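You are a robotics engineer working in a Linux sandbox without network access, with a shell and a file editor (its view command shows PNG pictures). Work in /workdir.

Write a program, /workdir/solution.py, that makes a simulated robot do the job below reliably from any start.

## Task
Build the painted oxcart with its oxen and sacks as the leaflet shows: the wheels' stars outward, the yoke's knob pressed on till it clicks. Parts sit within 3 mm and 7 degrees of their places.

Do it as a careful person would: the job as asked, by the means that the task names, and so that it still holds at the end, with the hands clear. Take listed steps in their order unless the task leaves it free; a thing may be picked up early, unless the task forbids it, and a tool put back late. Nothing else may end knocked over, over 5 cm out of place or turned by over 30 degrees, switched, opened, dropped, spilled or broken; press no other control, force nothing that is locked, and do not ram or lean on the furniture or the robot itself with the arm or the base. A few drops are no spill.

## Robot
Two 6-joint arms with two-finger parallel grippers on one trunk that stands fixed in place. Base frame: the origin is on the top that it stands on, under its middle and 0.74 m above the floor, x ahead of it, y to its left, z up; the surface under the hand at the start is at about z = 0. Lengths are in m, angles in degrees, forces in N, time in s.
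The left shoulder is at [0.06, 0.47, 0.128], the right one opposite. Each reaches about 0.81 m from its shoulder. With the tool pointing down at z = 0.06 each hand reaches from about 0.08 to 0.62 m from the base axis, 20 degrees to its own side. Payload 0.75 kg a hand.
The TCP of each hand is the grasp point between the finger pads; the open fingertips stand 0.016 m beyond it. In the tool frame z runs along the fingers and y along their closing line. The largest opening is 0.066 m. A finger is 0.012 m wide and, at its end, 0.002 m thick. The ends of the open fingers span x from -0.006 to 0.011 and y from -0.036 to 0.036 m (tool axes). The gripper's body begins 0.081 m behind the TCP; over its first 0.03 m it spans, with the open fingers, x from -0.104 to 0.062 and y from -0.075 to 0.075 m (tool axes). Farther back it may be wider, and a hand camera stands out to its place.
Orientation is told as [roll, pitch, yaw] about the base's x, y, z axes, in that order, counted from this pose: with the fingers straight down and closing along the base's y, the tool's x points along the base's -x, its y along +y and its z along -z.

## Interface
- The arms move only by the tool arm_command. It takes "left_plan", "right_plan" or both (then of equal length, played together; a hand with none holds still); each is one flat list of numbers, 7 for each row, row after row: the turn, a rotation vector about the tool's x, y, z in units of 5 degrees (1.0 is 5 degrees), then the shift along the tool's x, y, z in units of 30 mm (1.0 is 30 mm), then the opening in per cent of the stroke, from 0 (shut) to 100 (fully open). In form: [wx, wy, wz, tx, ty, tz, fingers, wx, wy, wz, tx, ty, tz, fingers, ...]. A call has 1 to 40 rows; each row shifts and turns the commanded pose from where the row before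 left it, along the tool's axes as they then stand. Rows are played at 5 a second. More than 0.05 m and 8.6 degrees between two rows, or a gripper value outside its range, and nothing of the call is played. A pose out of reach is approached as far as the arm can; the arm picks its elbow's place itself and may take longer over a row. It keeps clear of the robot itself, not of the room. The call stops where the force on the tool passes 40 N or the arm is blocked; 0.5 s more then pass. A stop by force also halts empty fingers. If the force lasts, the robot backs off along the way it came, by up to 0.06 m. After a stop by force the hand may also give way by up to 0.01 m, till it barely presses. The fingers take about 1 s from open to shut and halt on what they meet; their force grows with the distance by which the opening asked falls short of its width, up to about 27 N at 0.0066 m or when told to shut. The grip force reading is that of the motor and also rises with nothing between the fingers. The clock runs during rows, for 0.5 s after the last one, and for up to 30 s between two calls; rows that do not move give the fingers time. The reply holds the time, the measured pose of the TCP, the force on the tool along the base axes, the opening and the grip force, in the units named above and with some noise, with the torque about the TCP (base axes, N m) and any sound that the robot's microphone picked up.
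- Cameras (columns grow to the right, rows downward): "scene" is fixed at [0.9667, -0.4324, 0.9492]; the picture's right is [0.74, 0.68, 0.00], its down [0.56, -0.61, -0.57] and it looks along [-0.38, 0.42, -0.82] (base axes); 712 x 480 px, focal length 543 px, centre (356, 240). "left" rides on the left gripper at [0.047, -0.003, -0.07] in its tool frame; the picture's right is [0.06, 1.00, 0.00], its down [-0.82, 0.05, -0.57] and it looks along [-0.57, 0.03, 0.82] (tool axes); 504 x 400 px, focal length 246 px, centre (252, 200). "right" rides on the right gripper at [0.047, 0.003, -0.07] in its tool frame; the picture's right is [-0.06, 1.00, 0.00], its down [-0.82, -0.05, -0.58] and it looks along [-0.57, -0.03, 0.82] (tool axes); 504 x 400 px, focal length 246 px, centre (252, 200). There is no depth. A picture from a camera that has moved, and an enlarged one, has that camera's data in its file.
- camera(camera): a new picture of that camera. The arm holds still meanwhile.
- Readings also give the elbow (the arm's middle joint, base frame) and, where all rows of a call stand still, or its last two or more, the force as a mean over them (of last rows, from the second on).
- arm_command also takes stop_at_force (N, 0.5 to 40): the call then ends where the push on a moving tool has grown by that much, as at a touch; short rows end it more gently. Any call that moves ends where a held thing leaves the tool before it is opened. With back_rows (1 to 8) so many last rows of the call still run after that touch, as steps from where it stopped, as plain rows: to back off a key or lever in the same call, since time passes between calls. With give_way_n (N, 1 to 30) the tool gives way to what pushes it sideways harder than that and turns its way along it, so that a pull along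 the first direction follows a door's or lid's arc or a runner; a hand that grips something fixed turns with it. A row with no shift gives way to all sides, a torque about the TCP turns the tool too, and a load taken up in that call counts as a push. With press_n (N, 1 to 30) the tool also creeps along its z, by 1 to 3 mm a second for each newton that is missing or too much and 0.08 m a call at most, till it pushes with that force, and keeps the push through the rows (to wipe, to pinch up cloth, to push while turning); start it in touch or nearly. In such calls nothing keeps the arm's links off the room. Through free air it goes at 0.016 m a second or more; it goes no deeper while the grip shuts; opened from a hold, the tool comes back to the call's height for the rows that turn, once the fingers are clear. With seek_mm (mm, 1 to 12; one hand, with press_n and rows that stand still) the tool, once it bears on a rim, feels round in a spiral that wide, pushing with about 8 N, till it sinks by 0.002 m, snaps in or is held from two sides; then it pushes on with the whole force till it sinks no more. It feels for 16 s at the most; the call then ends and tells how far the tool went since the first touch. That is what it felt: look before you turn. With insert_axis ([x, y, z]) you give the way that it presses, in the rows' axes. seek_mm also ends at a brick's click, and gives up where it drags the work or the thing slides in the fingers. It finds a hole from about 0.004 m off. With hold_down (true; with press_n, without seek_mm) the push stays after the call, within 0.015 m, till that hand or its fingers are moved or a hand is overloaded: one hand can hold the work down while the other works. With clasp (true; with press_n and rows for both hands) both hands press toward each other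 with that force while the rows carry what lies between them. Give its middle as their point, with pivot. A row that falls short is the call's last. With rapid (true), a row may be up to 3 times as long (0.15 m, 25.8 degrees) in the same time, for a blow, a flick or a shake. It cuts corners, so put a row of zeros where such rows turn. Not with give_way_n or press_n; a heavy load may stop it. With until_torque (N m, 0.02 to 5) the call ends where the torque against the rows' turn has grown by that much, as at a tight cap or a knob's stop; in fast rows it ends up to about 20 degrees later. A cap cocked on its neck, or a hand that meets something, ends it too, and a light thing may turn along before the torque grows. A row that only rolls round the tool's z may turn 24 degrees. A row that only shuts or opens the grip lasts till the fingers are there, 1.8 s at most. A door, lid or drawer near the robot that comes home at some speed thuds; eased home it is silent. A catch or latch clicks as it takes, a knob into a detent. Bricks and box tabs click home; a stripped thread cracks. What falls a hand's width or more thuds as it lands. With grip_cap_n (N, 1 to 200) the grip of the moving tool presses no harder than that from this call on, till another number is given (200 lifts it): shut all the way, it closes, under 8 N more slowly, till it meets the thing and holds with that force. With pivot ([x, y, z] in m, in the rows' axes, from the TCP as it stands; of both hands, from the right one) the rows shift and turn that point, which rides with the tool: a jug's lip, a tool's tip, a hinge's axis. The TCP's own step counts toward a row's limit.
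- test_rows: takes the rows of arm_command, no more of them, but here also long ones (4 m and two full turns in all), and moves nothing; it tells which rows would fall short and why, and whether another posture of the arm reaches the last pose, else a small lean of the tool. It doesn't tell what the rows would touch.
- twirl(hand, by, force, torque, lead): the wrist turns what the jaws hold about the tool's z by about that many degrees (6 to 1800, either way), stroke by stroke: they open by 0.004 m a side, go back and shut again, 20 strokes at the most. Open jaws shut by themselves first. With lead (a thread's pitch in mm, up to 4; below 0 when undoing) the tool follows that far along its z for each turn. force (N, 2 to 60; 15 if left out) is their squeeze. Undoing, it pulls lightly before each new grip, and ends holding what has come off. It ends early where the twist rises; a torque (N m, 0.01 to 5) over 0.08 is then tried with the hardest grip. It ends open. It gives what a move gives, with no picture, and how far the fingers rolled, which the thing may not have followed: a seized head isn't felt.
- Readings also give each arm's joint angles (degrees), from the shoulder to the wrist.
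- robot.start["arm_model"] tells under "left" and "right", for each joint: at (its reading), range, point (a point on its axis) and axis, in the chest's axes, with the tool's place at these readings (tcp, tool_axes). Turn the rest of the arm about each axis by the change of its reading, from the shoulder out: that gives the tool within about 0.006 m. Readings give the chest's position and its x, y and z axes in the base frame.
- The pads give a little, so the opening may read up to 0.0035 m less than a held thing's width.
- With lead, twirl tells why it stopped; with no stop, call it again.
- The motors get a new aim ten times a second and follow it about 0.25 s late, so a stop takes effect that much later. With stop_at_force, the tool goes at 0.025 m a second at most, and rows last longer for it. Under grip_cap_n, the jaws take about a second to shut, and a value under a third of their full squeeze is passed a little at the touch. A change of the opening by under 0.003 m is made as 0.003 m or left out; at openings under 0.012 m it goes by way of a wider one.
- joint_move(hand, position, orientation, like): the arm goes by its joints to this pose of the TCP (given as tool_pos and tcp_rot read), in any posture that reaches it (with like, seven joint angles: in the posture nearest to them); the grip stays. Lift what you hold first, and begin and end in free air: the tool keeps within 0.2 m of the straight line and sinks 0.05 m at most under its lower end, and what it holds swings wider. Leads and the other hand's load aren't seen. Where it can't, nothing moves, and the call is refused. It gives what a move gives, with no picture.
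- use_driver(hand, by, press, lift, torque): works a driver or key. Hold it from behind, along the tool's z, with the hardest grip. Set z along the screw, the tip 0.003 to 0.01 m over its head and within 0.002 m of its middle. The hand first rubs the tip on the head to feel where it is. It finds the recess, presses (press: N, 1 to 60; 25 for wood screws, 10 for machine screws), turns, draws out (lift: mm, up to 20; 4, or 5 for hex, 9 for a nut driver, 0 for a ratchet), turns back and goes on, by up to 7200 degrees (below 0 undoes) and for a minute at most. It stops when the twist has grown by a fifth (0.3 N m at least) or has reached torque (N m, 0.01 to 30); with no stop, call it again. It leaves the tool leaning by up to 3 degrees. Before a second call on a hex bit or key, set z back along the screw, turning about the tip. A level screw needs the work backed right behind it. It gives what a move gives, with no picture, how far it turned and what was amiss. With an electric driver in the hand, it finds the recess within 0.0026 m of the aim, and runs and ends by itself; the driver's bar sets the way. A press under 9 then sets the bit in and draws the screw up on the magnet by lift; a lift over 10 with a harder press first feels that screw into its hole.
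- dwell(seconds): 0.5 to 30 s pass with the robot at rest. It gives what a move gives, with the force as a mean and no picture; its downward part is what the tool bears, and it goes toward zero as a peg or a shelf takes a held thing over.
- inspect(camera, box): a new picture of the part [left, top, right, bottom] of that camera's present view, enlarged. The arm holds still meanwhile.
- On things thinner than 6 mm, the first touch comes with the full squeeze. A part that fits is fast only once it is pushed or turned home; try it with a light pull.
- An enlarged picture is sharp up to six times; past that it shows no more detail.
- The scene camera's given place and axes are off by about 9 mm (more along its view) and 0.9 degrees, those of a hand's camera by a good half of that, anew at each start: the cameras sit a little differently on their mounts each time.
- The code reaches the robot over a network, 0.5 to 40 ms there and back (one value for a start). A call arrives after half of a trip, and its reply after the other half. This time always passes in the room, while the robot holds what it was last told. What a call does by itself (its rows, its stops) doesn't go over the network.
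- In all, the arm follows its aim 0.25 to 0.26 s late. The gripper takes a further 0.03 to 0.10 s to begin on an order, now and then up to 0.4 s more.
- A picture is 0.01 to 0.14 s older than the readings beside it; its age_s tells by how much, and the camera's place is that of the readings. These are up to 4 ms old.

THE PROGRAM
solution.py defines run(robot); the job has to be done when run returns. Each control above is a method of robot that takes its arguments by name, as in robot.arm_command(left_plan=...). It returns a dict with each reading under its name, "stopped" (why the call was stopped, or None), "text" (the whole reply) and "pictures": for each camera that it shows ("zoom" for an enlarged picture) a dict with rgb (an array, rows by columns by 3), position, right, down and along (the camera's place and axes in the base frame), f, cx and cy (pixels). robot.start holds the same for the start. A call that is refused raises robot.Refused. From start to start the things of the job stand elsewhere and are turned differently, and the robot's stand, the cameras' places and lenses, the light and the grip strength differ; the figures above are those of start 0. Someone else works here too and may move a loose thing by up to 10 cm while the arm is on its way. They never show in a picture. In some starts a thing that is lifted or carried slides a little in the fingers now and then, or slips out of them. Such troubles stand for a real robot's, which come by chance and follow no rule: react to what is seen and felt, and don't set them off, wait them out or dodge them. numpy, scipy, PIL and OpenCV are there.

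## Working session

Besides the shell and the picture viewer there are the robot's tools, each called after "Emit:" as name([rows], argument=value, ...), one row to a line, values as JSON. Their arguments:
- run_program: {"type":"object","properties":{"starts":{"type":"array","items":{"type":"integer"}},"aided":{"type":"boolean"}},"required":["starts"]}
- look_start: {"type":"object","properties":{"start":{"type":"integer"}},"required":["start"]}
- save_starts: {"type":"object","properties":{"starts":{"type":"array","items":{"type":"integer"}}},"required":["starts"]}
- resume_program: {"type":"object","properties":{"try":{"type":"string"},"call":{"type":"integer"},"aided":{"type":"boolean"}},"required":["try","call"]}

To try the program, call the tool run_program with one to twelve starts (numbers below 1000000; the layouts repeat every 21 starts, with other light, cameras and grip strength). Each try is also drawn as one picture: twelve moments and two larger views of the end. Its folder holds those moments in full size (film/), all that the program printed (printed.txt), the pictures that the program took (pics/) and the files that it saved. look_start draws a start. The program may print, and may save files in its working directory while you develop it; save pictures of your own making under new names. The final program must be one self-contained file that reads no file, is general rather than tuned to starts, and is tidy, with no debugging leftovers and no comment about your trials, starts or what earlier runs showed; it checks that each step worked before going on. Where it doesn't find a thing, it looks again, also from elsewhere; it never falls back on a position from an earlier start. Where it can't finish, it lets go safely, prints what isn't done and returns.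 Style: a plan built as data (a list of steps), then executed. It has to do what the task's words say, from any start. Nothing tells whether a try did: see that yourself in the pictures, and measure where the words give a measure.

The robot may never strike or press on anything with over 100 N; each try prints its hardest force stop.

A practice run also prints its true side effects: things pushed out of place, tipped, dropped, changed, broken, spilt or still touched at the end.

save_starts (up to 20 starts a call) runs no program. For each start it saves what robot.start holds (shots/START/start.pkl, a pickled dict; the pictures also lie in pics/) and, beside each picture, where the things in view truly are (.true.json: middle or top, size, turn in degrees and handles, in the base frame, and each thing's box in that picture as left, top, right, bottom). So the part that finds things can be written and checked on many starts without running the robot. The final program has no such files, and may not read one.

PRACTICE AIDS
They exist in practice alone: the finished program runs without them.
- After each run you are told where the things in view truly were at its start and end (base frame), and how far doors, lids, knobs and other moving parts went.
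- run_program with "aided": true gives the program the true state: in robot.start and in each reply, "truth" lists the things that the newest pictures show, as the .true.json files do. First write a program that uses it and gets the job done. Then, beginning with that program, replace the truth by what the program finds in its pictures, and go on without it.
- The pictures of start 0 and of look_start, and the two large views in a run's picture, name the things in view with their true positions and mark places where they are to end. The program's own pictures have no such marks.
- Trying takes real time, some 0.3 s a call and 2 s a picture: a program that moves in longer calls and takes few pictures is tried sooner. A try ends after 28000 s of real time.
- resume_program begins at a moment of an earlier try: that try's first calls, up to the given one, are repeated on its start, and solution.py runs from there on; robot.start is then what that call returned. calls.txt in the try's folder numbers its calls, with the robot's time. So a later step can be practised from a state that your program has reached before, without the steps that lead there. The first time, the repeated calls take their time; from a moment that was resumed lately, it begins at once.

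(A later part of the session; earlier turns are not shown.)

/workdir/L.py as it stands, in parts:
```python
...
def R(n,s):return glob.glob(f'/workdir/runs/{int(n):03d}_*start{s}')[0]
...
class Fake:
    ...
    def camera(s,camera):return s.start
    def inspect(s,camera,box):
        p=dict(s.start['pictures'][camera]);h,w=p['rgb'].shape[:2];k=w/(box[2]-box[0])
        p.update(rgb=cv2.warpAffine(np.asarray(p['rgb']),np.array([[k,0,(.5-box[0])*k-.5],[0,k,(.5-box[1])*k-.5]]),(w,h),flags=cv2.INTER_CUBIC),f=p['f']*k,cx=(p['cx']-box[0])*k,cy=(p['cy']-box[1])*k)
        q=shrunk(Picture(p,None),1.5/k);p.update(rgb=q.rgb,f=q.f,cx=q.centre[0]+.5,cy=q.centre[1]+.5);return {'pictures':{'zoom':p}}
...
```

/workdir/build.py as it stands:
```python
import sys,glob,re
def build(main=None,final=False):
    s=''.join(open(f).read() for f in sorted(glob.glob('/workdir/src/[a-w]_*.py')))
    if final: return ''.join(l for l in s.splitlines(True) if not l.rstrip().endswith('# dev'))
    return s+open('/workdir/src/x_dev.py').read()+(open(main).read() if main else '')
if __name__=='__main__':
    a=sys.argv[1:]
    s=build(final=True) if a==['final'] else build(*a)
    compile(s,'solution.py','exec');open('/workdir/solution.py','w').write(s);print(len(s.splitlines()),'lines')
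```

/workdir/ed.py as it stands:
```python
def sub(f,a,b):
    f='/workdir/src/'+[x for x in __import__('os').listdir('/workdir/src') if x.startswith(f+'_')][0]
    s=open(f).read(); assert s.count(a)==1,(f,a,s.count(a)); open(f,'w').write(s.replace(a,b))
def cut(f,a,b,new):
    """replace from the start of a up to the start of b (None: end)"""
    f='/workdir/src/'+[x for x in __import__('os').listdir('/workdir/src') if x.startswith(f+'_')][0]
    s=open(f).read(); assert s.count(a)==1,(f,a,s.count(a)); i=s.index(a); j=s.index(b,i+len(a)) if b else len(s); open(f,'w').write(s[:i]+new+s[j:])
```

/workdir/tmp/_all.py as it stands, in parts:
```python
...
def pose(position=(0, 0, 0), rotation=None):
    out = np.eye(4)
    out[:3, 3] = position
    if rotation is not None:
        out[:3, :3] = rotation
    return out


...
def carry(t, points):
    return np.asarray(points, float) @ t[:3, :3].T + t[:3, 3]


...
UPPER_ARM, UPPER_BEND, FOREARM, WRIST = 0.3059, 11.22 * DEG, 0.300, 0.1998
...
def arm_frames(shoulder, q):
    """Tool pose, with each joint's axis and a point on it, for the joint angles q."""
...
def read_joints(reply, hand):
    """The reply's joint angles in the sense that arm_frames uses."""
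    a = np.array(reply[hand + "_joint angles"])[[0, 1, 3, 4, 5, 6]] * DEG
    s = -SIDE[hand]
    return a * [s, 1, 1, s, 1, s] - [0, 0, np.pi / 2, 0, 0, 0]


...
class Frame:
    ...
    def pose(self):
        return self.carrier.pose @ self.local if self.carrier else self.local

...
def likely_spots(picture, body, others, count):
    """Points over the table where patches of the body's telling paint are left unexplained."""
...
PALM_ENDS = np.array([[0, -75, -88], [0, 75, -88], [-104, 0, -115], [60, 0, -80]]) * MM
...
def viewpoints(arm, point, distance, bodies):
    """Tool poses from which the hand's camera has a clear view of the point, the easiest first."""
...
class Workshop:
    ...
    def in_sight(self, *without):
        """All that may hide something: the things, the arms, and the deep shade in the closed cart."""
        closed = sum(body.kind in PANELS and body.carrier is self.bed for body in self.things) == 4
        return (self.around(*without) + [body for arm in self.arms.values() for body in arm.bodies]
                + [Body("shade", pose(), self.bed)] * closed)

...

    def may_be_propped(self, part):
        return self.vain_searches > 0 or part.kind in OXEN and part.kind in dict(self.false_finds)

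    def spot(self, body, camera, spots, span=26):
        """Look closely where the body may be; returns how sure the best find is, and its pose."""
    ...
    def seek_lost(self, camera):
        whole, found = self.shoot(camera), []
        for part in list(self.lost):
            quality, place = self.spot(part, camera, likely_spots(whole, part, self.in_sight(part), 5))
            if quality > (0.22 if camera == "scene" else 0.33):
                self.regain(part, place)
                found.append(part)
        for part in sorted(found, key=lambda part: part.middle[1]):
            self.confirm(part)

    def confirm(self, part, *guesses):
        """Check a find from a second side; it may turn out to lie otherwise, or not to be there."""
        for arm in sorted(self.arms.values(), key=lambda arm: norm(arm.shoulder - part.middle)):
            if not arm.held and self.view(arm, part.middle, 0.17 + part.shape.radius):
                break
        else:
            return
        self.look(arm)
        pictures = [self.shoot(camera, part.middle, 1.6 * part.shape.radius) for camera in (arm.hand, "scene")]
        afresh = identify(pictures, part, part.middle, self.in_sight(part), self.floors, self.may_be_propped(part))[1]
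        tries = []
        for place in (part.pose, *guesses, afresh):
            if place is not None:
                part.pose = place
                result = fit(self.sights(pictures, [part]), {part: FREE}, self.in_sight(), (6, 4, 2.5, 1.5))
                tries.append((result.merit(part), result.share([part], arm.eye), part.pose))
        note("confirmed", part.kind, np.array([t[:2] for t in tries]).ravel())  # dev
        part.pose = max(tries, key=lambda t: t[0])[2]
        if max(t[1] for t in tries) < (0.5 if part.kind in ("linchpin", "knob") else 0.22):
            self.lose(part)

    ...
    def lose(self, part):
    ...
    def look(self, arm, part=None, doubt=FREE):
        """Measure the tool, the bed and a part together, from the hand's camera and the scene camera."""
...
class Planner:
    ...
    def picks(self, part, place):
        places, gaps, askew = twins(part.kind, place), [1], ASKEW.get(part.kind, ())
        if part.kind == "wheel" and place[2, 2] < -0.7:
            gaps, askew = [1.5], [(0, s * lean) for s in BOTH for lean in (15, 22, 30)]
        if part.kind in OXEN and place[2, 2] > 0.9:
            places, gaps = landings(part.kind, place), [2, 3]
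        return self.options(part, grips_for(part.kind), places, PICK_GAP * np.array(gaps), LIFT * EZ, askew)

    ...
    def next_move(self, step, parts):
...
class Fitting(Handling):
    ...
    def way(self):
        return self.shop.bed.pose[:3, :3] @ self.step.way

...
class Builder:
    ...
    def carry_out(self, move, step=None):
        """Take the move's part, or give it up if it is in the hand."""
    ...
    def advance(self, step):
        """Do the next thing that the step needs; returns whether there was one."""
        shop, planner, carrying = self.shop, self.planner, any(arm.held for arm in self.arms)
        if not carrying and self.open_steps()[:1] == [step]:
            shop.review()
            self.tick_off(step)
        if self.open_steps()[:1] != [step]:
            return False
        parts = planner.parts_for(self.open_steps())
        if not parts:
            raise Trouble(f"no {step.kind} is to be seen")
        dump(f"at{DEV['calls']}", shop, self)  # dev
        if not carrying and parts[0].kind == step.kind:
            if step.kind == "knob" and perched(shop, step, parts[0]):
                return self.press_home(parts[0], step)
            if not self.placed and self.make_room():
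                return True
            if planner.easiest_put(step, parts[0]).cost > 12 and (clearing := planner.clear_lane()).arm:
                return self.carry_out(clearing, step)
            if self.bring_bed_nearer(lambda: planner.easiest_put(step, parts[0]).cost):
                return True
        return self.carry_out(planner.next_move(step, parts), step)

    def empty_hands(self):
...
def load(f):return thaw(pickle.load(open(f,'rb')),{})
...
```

View /workdir/tmp/m1.png

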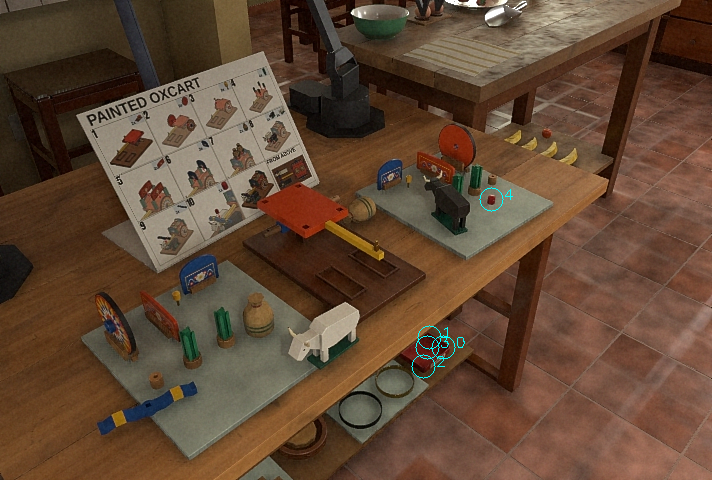

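```bash
cd /workdir && cat > tmp/ed20.py <<'E'
from ed import *
sub('h','''            quality, place = self.spot(part, camera, likely_spots(whole, part, self.in_sight(part), 5))
''','''            spots = filter(self.within_reach, likely_spots(whole, part, self.in_sight(part), 15))
            quality, place = self.spot(part, camera, itertools.islice(spots, 5))
''')
sub('h','''                break
        else:
            return
        self.look(arm)''','''                break
        else:
            if not self.within_reach(part.middle):
                self.lose(part)
            return
        self.look(arm)''')
sub('h','''    def may_be_propped(''','''    def within_reach(self, point):
        """Whether a hand could get a close look at the point if nothing stood in the way."""
        return any(len(viewpoints(arm, point, 0.18, [])) for arm in self.arms.values())

    def may_be_propped(''')
sub('k','''        return self.carry_out(planner.next_move(step, parts), step)
''','''        move = planner.next_move(step, parts)
        if move.arm is None and not carrying:
            # A part that can't be got at may be a false find, so it is sought anew.
            shop.lose(parts[0])
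        return self.carry_out(move, step)
''')
E
PYTHONPATH=. python3 tmp/ed20.py; sed -n '130,150p;184,190p' runs/057_start189/calls.txt | awk '{printf "%s:%s:%s ", $1,$2, substr($4,1,1)}'; echo; cat > tmp/t38.py <<'E'
from L import *
shop,b=load(R(58,189)+'/at129.pkl');t=time.time()
knob=[p for p in shop.things if p.kind=='knob'][0];shop.things=[knob]
for y in np.arange(-.6,.66,.1):
    s=''
    for x in np.arange(.2,.82,.02):
        knob.pose=pose((x,y,0));v=shop.within_reach(knob.middle);p=any(b.planner.picks(knob,knob.pose).values())
        s+='#' if v and p else 'v' if v else 'P' if p else '.'
    print('%5.2f'%y,s)
t=time.time();shop.within_reach(np.array([.8,0,0]));print(time.time()-t)
E
./py tmp/t38.py; cat > solution.py <<'E'
def run(robot):
    print(robot.start["text"][:1100])
    robot.inspect(camera="scene", box=[220, 0, 580, 240])
    robot.camera(camera="left")
E
```

```text
130:149.1:i 131:152.4:a 132:153.4:a 133:154.3:a 134:155.5:a 135:156.4:a 136:157.3:a 137:158.4:a 138:158.4:i 139:158.5:c 140:158.5:i 141:158.5:i 142:171.1:a 143:175.0:a 144:175.0:i 145:175.0:c 146:175.0:i 147:175.1:i 148:179.2:a 149:179.2:i 150:179.3:i 184:205.0:i 185:205.1:i 186:205.1:i 187:205.4:i 188:208.7:a 189:208.7:i 190:208.7:i 
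-0.60 ##############################v
-0.50 ##############################v
-0.40 ##############################v
-0.30 #############################vv
-0.20 ############################vvv
-0.10 #########################vvvv..
-0.00 #######################vvv.....
 0.10 ##########################vvv..
 0.20 ############################vvv
 0.30 ##############################v
 0.40 ##############################v
 0.50 ##############################v
 0.60 ##############################v
0.010909318923950195
```

Emit:
resume_program(try="057_start189", call=148, aided=true)

```text
start 189: the program ran to its end; ended at 179 s after 2 calls; force stops 0; side effects: cart sack1 is still touched; picture: runs/059_start189/film.png
truly, at the start (base frame, m): oxcart bed middle [0.479, 0.026, 0.056], turned 89.0 degrees; oxcart wheel middle [0.415, -0.359, 0.061], turned -89.0 degrees; linchpin middle [0.392, -0.241, 0.025], turned 144.0 degrees; grooved stake middle [0.52, -0.295, 0.045], turned 90.0 degrees; grooved stake middle [0.52, -0.235, 0.045], turned 90.0 degrees; cart side middle [0.415, -0.285, 0.034], turned -180.0 degrees; cart gate middle [0.375, -0.185, 0.04], turned 90.0 degrees; toy coffee sack middle [0.535, -0.181, 0.044], turned 7.0 degrees; white ox middle [0.651, -0.147, 0.05], turned 1.0 degrees; oxcart wheel middle [0.427, 0.467, 0.061], turned -91.0 degrees; linchpin middle [0.413, 0.316, 0.025], turned 91.0 degrees; grooved stake middle [0.528, 0.398, 0.045], turned 87.0 degrees; grooved stake middle [0.525, 0.338, 0.045], turned 87.0 degrees; cart side middle [0.423, 0.394, 0.034], turned 177.0 degrees; cart gate middle [0.377, 0.296, 0.04], turned 87.0 degrees; toy coffee sack middle [0.417, 0.157, 0.023], turned -178.0 degrees
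truly, at the end (base frame, m): oxcart bed middle [0.482, 0.027, 0.056], turned 88.0 degrees; oxcart wheel middle [0.415, -0.359, 0.061], turned -89.0 degrees; linchpin middle [0.392, -0.241, 0.025], turned 144.0 degrees; grooved stake middle [0.52, -0.295, 0.045], turned 90.0 degrees; grooved stake middle [0.52, -0.235, 0.045], turned 90.0 degrees; cart side middle [0.415, -0.285, 0.034], turned -180.0 degrees; cart gate middle [0.375, -0.185, 0.04], turned 90.0 degrees; toy coffee sack middle [0.535, -0.181, 0.044], turned 7.0 degrees; white ox middle [0.651, -0.147, 0.05], turned 1.0 degrees; oxcart wheel middle [0.427, 0.467, 0.061], turned -91.0 degrees; linchpin middle [0.413, 0.316, 0.025], turned 91.0 degrees; grooved stake middle [0.528, 0.398, 0.045], turned 87.0 degrees; grooved stake middle [0.525, 0.338, 0.045], turned 87.0 degrees; cart side middle [0.423, 0.394, 0.034], turned 177.0 degrees; cart gate middle [0.377, 0.296, 0.04], turned 87.0 degrees; toy coffee sack middle [0.319, 0.491, 0.072], turned -161.0 degrees
t: 179.2
left_tool_pos: [0.3063, 0.4947, 0.0969]
left_tcp_rot: [-10.8, -74.7, -84.0]
left_wrist_force: [-2.7, -3.0, 1.2]
left_torque: [0.07, -0.11, 0.18]
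left_width: 0.0212
left_grip_force: 26.0
left_joint angles: [-39.4, 20.4, 0.0, 122.5, 44.5, 101.5, -151.2]
left_elbow: [0.184, 0.572, 0.388]
right_tool_pos: [0.278, -0.5279, 0.3272]
right_tcp_rot: [-0.1, -5.0, -14.9]
right_wrist_force: [1.1, 0.1, 1.3]
right_torque: [0.0, 0.27, -0.03]
right_width: 0.0657
right_grip_force: 0.0
right_joint angles: [-14.7, -25.3, 0.0, 95.5, -0.2, 104.9, 0.1]
right_elbow: [-0.012, -0.4507, 0.4251]
left joints allow a turn about the tool's z of: [20.0, -320.0]
the left wrist leant on something, up to 49 N
chest position: [-0.0002, 0.0, 0.1281]
chest axes: [[1.0, 0.0, 0.0001], [0.0, 1.0, 0.0002], [-0.0001, -0.0002, 1.0]]
hardest press of base, trunk or arm so far: 48 N
stops so far: 1
stopped in row 2 (left hand): the arm was blocked (hand on something outside); the commanded pose is now the measured one
```

```bash
cd /workdir && cp solution.py tmp/peek.py; cp tmp/final_057.py solution.py; ls runs | tail -2; ls runs/059*/pics | tail -8
```

```text
058_start189
059_start189
169_zoom.json
169_zoom.png
170_left.json
170_left.png
```

```bash
cd /workdir && ls runs/059_start189/ runs/059_start189/pics | tail -30
```

```text
runs/059_start189/:
calls.txt
film
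film.png
pics
printed.txt
solution.py

runs/059_start189/pics:
169_zoom.json
169_zoom.png
170_left.json
170_left.png
```

View /workdir/runs/059_start189/pics/169_zoom.png

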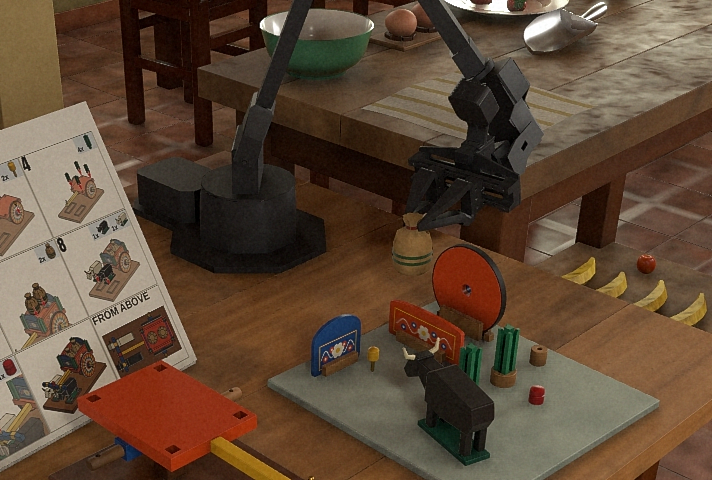

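View /workdir/runs/059_start189/film.png

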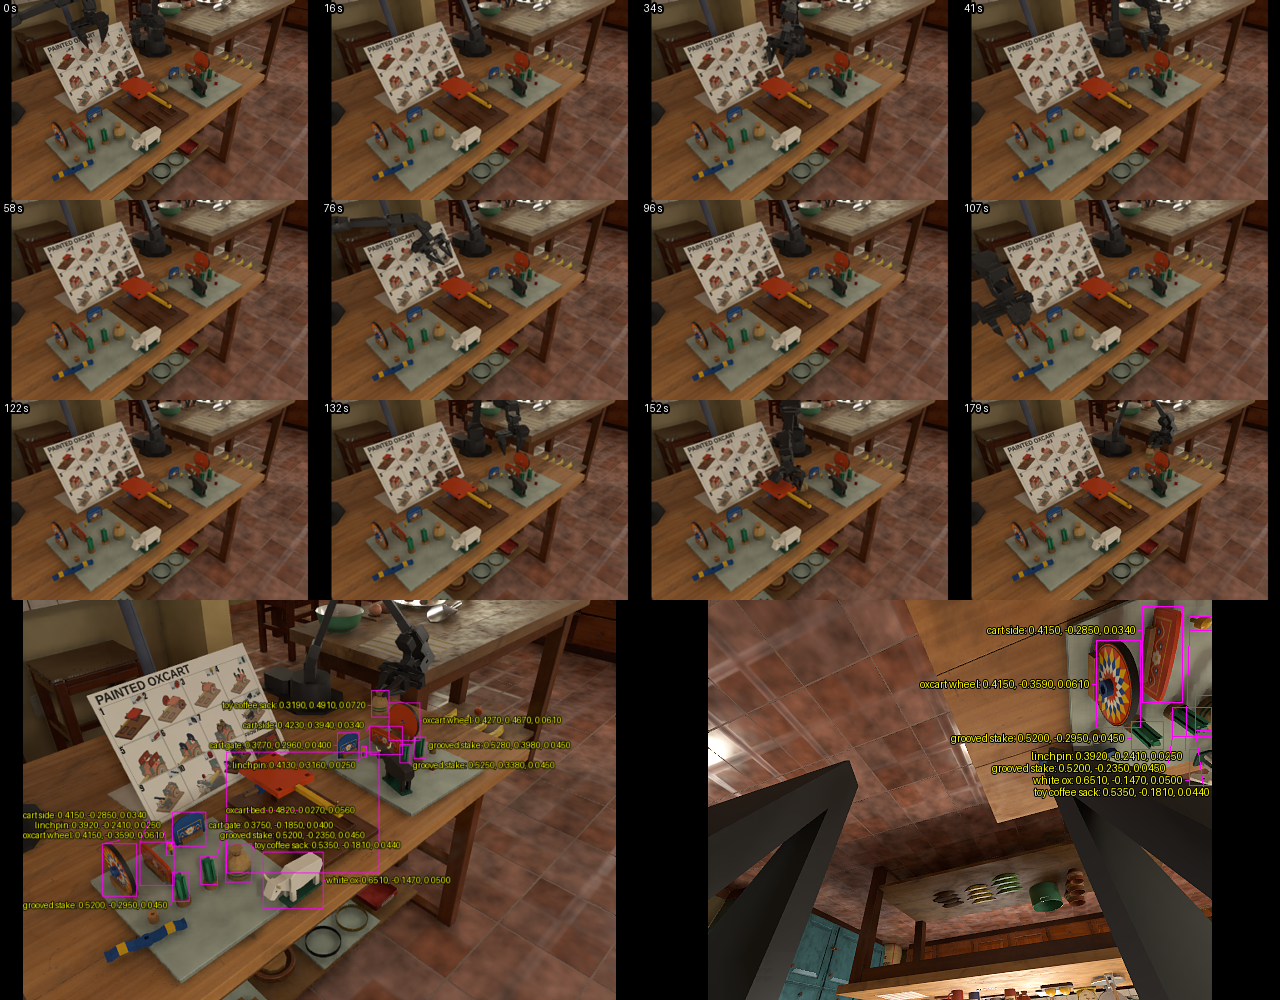

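View /workdir/runs/059_start189/pics/170_left.png

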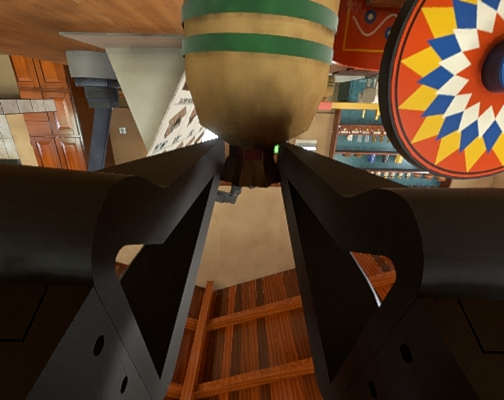

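```bash
cd /workdir && tail -20 runs/059_start189/printed.txt | cut -c1-900; sed -n 140,152p runs/057_start189/calls.txt | cut -c1-260; echo; sed -n 184,192p runs/057_start189/calls.txt | cut -c1-260; grep -l "outside" runs/05[0-7]*/calls.txt; grep -h "outside" runs/05[0-7]*/calls.txt | cut -c1-250 | head -20
```

```text
left_torque: [0.07, -0.11, 0.18]
left_width: 0.0212
left_grip_force: 26.0
left_joint angles: [-39.4, 20.4, 0.0, 122.5, 44.5, 101.5, -151.2]
left_elbow: [0.184, 0.572, 0.388]
right_tool_pos: [0.278, -0.5279, 0.3272]
right_tcp_rot: [-0.1, -5.0, -14.9]
right_wrist_force: [1.1, 0.1, 1.3]
right_torque: [0.0, 0.27, -0.03]
right_width: 0.0657
right_grip_force: 0.0
right_joint angles: [-14.7, -25.3, 0.0, 95.5, -0.2, 104.9, 0.1]
right_elbow: [-0.012, -0.4507, 0.4251]
left joints allow a turn about the tool's z of: [20.0, -320.0]
the left wrist leant on something, up to 49 N
chest position: [-0.0002, 0.0, 0.1281]
chest axes: [[1.0, 0.0, 0.0001], [0.0, 1.0, 0.0002], [-0.0001, -0.0002, 1.0]]
hardest press of base, trunk or arm so far: 48 N
stops so far: 1
stopped in row 2 (left hand): the arm was blocked (hand on something outside); the commanded pose is now the measured one
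140 158.5 s inspect
141 158.5 s inspect
142 171.1 s arm_command
143 175.0 s arm_command
144 175.0 s inspect
145 175.0 s camera
146 175.0 s inspect
147 175.1 s inspect
148 179.2 s arm_command
149 179.2 s inspect
150 179.3 s inspect
151 179.3 s inspect
152 179.3 s inspect

184 205.0 s inspect
185 205.1 s inspect
186 205.1 s inspect
187 205.4 s inspect
188 208.7 s arm_command
189 208.7 s inspect
190 208.7 s inspect
191 208.7 s inspect
192 208.8 s inspect
```

```bash
cd /workdir && grep -n "def strain" -A45 src/g_plan.py | head -120; grep -n "def free_places" -A40 src/i_move.py
```

```text
57:def strain(arm, tools, slack=0.0):
58-    """How awkward each tool pose is for the arm; endless where it is out of reach."""
59-    q, span = arm.joints(tools)
60-    cost = ((np.maximum(span - 0.53, 0) / 0.035) ** 3 + (np.maximum(35 * DEG - q[..., 4], 0) / 0.2) ** 2
61-            + 0.25 * q[..., 3] ** 2 + 0.08 * q[..., 5] ** 2 + 0.8 * (1 + tools[..., 2, 2])
62-            + (np.maximum(tools[..., 2, :3] @ SIGHT + 0.3, 0) / 0.35) ** 2)
63-    clear_of_base = norm((carry_all(tools, PALM_ENDS) - arm.shoulder)[..., :2]).min(-1) > BASE_RADIUS
64-    in_reach = (span < LONGEST_SPAN + slack) & ((q > JOINT_LOW) & (q < JOINT_HIGH)).all(-1)
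65-    return np.where(clear_of_base & in_reach, cost, np.inf)
66-
67-
68-@lru_cache(maxsize=None)
69-def grips_for(kind):
70-    """All ways to pinch a kind of part: tool poses in the part's frame, widths and costs."""
71-    grips = []
72-    for hold in KINDS[kind].holds:
73-        for flip, angle in itertools.product(BOTH, range(0, 360, 5 if kind == "yoke" else 10)):
74-            turn = tool_rotation(flip * hold.closing, rot(hold.closing * angle * DEG)[abs(hold.closing).argmin()])
75-            grips.append((pose(np.array(hold.point) * MM - turn @ PINCH, turn), hold.width * MM, hold.cost))
76-    tools, widths, costs = map(np.array, zip(*grips))
77-    points, slides, _ = gripper_cloud()
78-    points = carry_all(tools, points + np.multiply.outer(widths, slides))
79-    fits = SHAPES[kind].clearance(points.reshape(-1, 3), MM).reshape(len(tools), -1).min(1) > -2.5 * MM
80-    return tools[fits], widths[fits], costs[fits]
81-
82-
83-def twins(kind, place, count=36):
84-    """Poses that look the same as the given one; of a round thing, this many."""
85-    count = KINDS[kind].fold or count
86-    return place @ np.array([flat_pose(0, 0, 0, 2 * np.pi * k / count) for k in range(count)])
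87-
88-
89-def landings(kind, place, outer_side=0):
90-    """The poses in which a part may be let go at a place: an ox set on an edge of its base rocks upright.
91-
92-    Into a pocket, which has an outer side, an ox goes with a corner of that side first, and well clear of the rim.
93-    """
94-    if kind not in OXEN:
95-        return twins(kind, place)
96-    rolls = -outer_side * np.array([9, 11.5, 14]) if outer_side else (0, -5, 5, -9, 9, -14, 14)
97-    poses = []
98-    for roll, pitch in itertools.product(rolls, (3.5, -3.5) if outer_side else (0,)):
99-        toward = np.sign([pitch, -roll, 0])
100-        corner, clear = (toward * [41, 14, 0] - 16 * EX) * MM, toward * [3, 3.7, 0] * MM * abs(outer_side)
101-        poses.append(pose(corner - clear, rot(EY * pitch * DEG) @ rot(EX * roll * DEG)) @ pose(-corner))
102-    return place @ np.array(poses)
123:    def free_places(self, part, keep_clear):
124-        """Poses in which the part would rest firmly, well away from everything else."""
125-        spots = np.array(list(itertools.product(np.arange(0.3, 0.6, 0.03), np.arange(-0.45, 0.5, 0.025), [0.03])))
126-        others, places = self.shop.around(part) + keep_clear, []
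127-        for rest, turn in rest_rotations(part.kind, 20):
128-            if rest not in FIRM_RESTS.get(part.kind, (0,)):
129-                continue
130-            bottom = (part.shape.points @ turn[2]).min()
131-            foot = np.unique((part.shape.skin(6 * MM) @ turn.T / 0.01 * [1, 1, 0]).round(), axis=0)
132-            foot = np.unique((foot[:, None] + box(-1, 1, -1, 1, 0, 0)).reshape(-1, 3), axis=0) * 0.01 + spots[:, None]
133-            levels = floor_height(foot, self.shop.floors)
134-            foot[..., 2] = levels + 3 * MM
135-            room = clearance(np.array([foot + EZ * z for z in (0, 0.02, 0.045, 0.07)]), others, 2 * MM).min((0, 2))
136-            places += [pose((*spot[:2], level.max() - bottom), turn)
137-                       for spot, level, free in zip(spots, levels, room) if free > MM and np.ptp(level) < MM]
138-        return np.array(places).reshape(-1, 4, 4)
139-
140-    def by_way_of_table(self, part, grips, picks, puts=None):
141-        """The move to a free place from which the part can be taken on to one of the puts, or just out of the way."""
142-        bed = self.shop.bed.pose
143-        places = self.free_places(part, [] if puts else [Body("work space", bed)])
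144-        turns, drop = twins(part.kind, pose(), 12), (2.5 if part.carrier else 1) * MM * (part.shape.radius < 0.04)
145-
146-        def least(tools, options):
147-            return np.min([np.full(len(places), np.inf)] + [
148-                strain(arm, places[:, None] @ (turns @ tools[n])).min(1) + found[n].cost
149-                for arm, found in options.items() for n in few_best(found, 30)], 0)
150-
151-        middles, crowding = carry_all(places, part.shape.middle[None])[:, 0], np.zeros(len(places))
152-        for other in self.shop.loose_parts() if not puts else []:
153-            crowding += 3 * np.exp(-(norm(middles - other.middle) / (0.05 + part.shape.radius)) ** 4)
154-        bounds = crowding + least(grips[0], picks) + (least(grips_for(part.kind)[0], puts) if puts else 0)
155-        best = Move(np.inf)
156-        for k in np.argsort(bounds)[:150:3]:
157-            if bounds[k] + 1 >= best.cost:
158-                break
159-            stop = Step(FREE_PLACE, part.kind, inv(bed) @ shifted(places[k], EZ * drop), -EZ, 0, 25 * MM)
160-            move = self.paired(part, grips, picks, self.puts(part, grips, stop), stop)
161-            if move.arm and puts:
162-                onward = self.paired(part, grips_for(part.kind), self.picks(part, places[k]), puts, None)
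163-                move = move._replace(cost=move.cost + onward.cost)
```

```bash
cd /workdir && grep -n "left_tool_pos\|left_tcp_rot" runs/059_start189/printed.txt; sed -n 1,56p src/g_plan.py; grep -n "def joints" -B2 -A32 src/f_arm.py; grep -n "def links\|def link" -A22 src/f_arm.py src/g_plan.py
```

```text
2:left_tool_pos: [0.3063, 0.4947, 0.0969]
3:left_tcp_rot: [-10.8, -74.7, -84.0]


# ---------------------------------------------------------------- planning grips and ways

PICK_GAP, RELEASE_GAP, STAND_OFF, LIFT = 7 * MM, 4 * MM, 45 * MM, 35 * MM
LONGEST_SPAN, BASE_RADIUS = 0.596, 0.135
PALM_ENDS = np.array([[0, -75, -88], [0, 75, -88], [-104, 0, -115], [60, 0, -80]]) * MM
SIGHT = unit([-0.45, 0, 0.9])
# Ways to raise the arm for a journey: degrees at the shoulder, and at the elbow to draw the hand in as well.
RAISES = ((0, 0), (3, 0), (8, 8), (7, 0), (18, 16), (15, 0), (25, 0), (38, 0))

# A stance is where a tool stands, how wide its jaws are open and the way that it can come and leave by.
Stance = namedtuple("Stance", "cost tool opening way_out")


@lru_cache(maxsize=None)
def gripper_cloud():
    """Points on the gripper, closer together near the tips; how each moves with the jaws; the margin it needs."""
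    rows = []
    for kind, side in GRIPPER:
        points = SHAPES[kind].skin(2 * MM if side else 6 * MM)
        away = points - PINCH - 25 * MM * EZ
        cells = (8 * np.c_[unit(away), np.log(norm(away))]).round()
        points = points[np.unique(cells, axis=0, return_index=True)[1]]
        rows.append(np.c_[points, np.full(len(points), side / 2)])
    rows = np.random.default_rng(0).permutation(np.vstack(rows))
    return rows[:, :3], np.outer(rows[:, 3], EY), 0.04 * norm(rows[:, :3] - PINCH)


def carry_all(poses, points):
    return points @ np.swapaxes(poses[..., :3, :3], -1, -2) + poses[..., None, :3, 3]


def shift_all(poses, by):
    poses = poses.copy()
    poses[..., :3, 3] += by
    return poses


def room_for(tools, openings, bodies, every=1, far=0.016):
    """How far the gripper stays clear of everything at each of these poses."""
    points, slides, margins = (v[::every] for v in gripper_cloud())
    points = carry_all(tools, points + np.multiply.outer(openings, slides))
    return (clearance(points, bodies, far) - margins).min(-1)


def elbow_room(arm, tools, bodies):
    """How far upper arm and forearm stay clear of everything with the tool at each of these poses."""
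    q, shoulder = arm.joints(tools)[0] + arm.offsets[:6], arm.shoulder + arm.offsets[9:12]
    pitch = q[:, 1] + UPPER_BEND
    upper = np.c_[np.sin(pitch) * np.cos(q[:, 0]), np.sin(pitch) * np.sin(q[:, 0]), np.cos(pitch)]
    elbow, wrist = shoulder + UPPER_ARM * upper, tools[:, :3, 3] - WRIST * tools[:, :3, 2]
    points = np.r_[np.linspace(shoulder, elbow, 9)[3:], np.linspace(elbow, wrist, 9)]
    return clearance(points, bodies, 0.055).min(0) - 0.04


61-        return nudged(tool, offsets[18:] * self.nearness(tool))
62-
63:    def joints(self, tools):
64-        """Joint readings and spans that put the tool at these poses."""
65-        base, tip = self.mounts(self.offsets)
66-        q, span = joints_for(np.zeros(3), inv(base) @ tools @ inv(tip))
67-        return q - self.offsets[:6], span
68-
69-    def expect(self):
70-        """Make ready for a look from here; returns the covariance of the tool's pose."""
71-        keep = np.r_[np.ones(18), np.full(6, min(self.nearness(self.tool.pose), 0.985))]
72-        self.offsets, self.doubt, self.anchor = self.offsets * keep, self.doubt * np.outer(keep, keep), self.tool.pose
73-        self.doubt[18:, 18:] += (1 - keep[-1] ** 2) * self.STRAY
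74-        self.tool.pose = self.tool_at(self.q)
75-        slopes = self.slopes()
76-        return slopes @ self.doubt @ slopes.T
77-
78-    def slopes(self):
79-        here, varied = self.tool_at(self.q), self.offsets + 1e-4 * np.eye(24)
80-        return np.array([twist_between(here, self.tool_at(self.q, offsets)) for offsets in varied]).T / 1e-4
81-
82-    def learn(self, covariance):
83-        """Take in that a look has put the tool where it now stands."""
84-        slopes = self.slopes()
85-        expected = slopes @ self.doubt @ slopes.T
86-        gain = self.doubt @ slopes.T @ np.linalg.inv(expected)
87-        self.anchor = self.tool.pose
88-        for _ in range(3):
89-            self.offsets = self.offsets + gain @ twist_between(self.tool_at(self.q), self.tool.pose)
90-        self.doubt = self.doubt - gain @ (expected - covariance) @ gain.T
91-
92-    def take(self, reply):
93-        rough = read_joints(reply, self.hand)
94-        miss = twist_between(arm_frames(self.shoulder, rough)[0], read_tool(reply, self.hand))
95-        scale = TWIST_UNITS * [0.05, 0.05, 0.05, 0.1, 0.1, 0.1]
```

```bash
cd /workdir && grep -il "outside\|leant" runs/*/printed.txt | head -30; grep -ih "something outside" runs/*/printed.txt | cut -c1-260 | head -30
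```

```text
runs/057_start189/printed.txt
runs/059_start189/printed.txt
left wheel: the left arm was stopped: stopped in row 2 (left hand): the arm was blocked (hand on something outside); the commanded pose is now the measured one
left wheel: the left arm was stopped: stopped in row 4 (left hand): the arm was blocked (forearm on something outside); the commanded pose is now the measured one
stopped in row 2 (left hand): the arm was blocked (hand on something outside); the commanded pose is now the measured one
```

```bash
cd /workdir && cat > tmp/w1.py <<'E'
from L import *
import inspect
print(inspect.getsource(arm_frames))
q=np.array([-39.4,20.4,122.5,44.5,101.5,-151.2])
print(inspect.getsource(read_joints))
rep={'left_joint angles':[-39.4, 20.4, 0.0, 122.5, 44.5, 101.5, -151.2]}
qq=read_joints(rep,'left')
r=arm_frames(np.array([0.06,0.47,0.128]),qq)
np.set_printoptions(precision=3,suppress=True)
for x in r: print(x)
T=r[0]
print('wrist',T[:3,3]-WRIST*T[:3,2],WRIST)
print(carry(T,PALM_ENDS))
E
./py tmp/w1.py; ls runs/058_start189 runs/057_start189; grep -n "outside\|stopped\|STOP" runs/058_start189/printed.txt | head
```

```text
def arm_frames(shoulder, q):
    """Tool pose, with each joint's axis and a point on it, for the joint angles q."""
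    axes, points = [], []
    r, p = np.eye(3), np.array(shoulder, float)
    upper = UPPER_ARM * np.array([np.sin(UPPER_BEND), 0, np.cos(UPPER_BEND)])
    links = (0 * EX, upper, 0 * EX, FOREARM * EX, 0 * EX, WRIST * EX)
    for axis, angle, link in zip((EZ, EY, EY, EX, EY, EX), q, links):
        axes.append(r @ axis)
        points.append(p)
        r = r @ rot(axis * angle)
        p = p + r @ link
    return pose(p, r @ FLANGE), np.array(axes), np.array(points)

def read_joints(reply, hand):
    """The reply's joint angles in the sense that arm_frames uses."""
    a = np.array(reply[hand + "_joint angles"])[[0, 1, 3, 4, 5, 6]] * DEG
    s = -SIDE[hand]
    return a * [s, 1, 1, s, 1, s] - [0, 0, np.pi / 2, 0, 0, 0]

[[-0.025  0.996 -0.088  0.306]
 [ 0.266 -0.078 -0.961  0.495]
 [-0.964 -0.047 -0.263  0.097]
 [ 0.     0.     0.     1.   ]]
[[ 0.     0.     1.   ]
 [-0.635  0.773  0.   ]
 [-0.635  0.773  0.   ]
 [ 0.466  0.383 -0.798]
 [-0.885  0.196 -0.423]
 [-0.088 -0.961 -0.263]]
[[0.06  0.47  0.128]
 [0.06  0.47  0.128]
 [0.184 0.572 0.388]
 [0.184 0.572 0.388]
 [0.324 0.687 0.149]
 [0.324 0.687 0.149]]
wrist [0.324 0.687 0.149] 0.1998
[[0.239 0.585 0.123]
 [0.389 0.573 0.116]
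 [0.319 0.578 0.227]
 [0.312 0.587 0.06 ]]
runs/057_start189:
calls.txt
film.png
printed.txt
solution.py

runs/058_start189:
at129.pkl
at151.pkl
at175.pkl
at211.pkl
at236.pkl
at270.pkl
at298.pkl
calls.txt
end.pkl
film
film.png
look001.pkl
look002.pkl
look003.pkl
look004.pkl
look005.pkl
look006.pkl
look007.pkl
look008.pkl
look009.pkl
look010.pkl
look011.pkl
look012.pkl
look013.pkl
look014.pkl
look015.pkl
look016.pkl
look017.pkl
look018.pkl
look019.pkl
look020.pkl
look021.pkl
look022.pkl
look023.pkl
look024.pkl
look025.pkl
look026.pkl
look027.pkl
look028.pkl
look029.pkl
look030.pkl
look031.pkl
look032.pkl
look033.pkl
look034.pkl
look035.pkl
look036.pkl
look037.pkl
look038.pkl
look039.pkl
out.txt
pics
printed.txt
solution.py
trace.txt
```

```bash
cd /workdir && cat runs/059_start189/pics/169_zoom.json | head -40 | tr -d '\n '; echo; cat > tmp/w2.py <<'E'
import json,numpy as np
j=json.load(open('runs/059_start189/pics/169_zoom.json'))
P=np.array(j['position']);R=np.array([j['right'],j['down'],j['along']])
np.set_printoptions(precision=3,suppress=True)
def ray(u,v): return np.array([(u-j['cx'])/j['f'],(v-j['cy'])/j['f'],1])@R
for z in (0,0.1,0.16,0.2):
  print(z,[P+ray(*p)*(z-P[2])/ray(*p)[2] for p in ((198,67),(415,147),(545,163),(712,98))])
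print('own table edge',[P+ray(*p)*(0-P[2])/ray(*p)[2] for p in ((310,187),(712,335))])
w=(np.array([.324,.687,.149])-P)@R.T;print(w[:2]/w[2]*j['f']+[j['cx'],j['cy']])
E
./py tmp/w2.py
```

```text
{"position":[1.1438,-0.5791,0.6922],"right":[0.6989,0.7152,0.0],"down":[0.4213,-0.4118,-0.808],"along":[-0.5779,0.5648,-0.5891],"f":1221.6,"cx":269.0,"cy":474.7,"age_s":0.085}
0 [array([-0.501,  0.853,  0.   ]), array([0.015, 0.835, 0.   ]), array([0.19 , 0.924, 0.   ]), array([0.219, 1.358, 0.   ])]
0.1 [array([-0.264,  0.646,  0.1  ]), array([0.178, 0.631, 0.1  ]), array([0.328, 0.707, 0.1  ]), array([0.352, 1.078, 0.1  ])]
0.16 [array([-0.121,  0.522,  0.16 ]), array([0.276, 0.508, 0.16 ]), array([0.411, 0.576, 0.16 ]), array([0.432, 0.91 , 0.16 ])]
0.2 [array([-0.026,  0.439,  0.2  ]), array([0.341, 0.427, 0.2  ]), array([0.466, 0.49 , 0.2  ]), array([0.486, 0.798, 0.2  ])]
own table edge [array([0.009, 0.611, 0.   ]), array([0.625, 0.635, 0.   ])]
[538.245 128.299]
```

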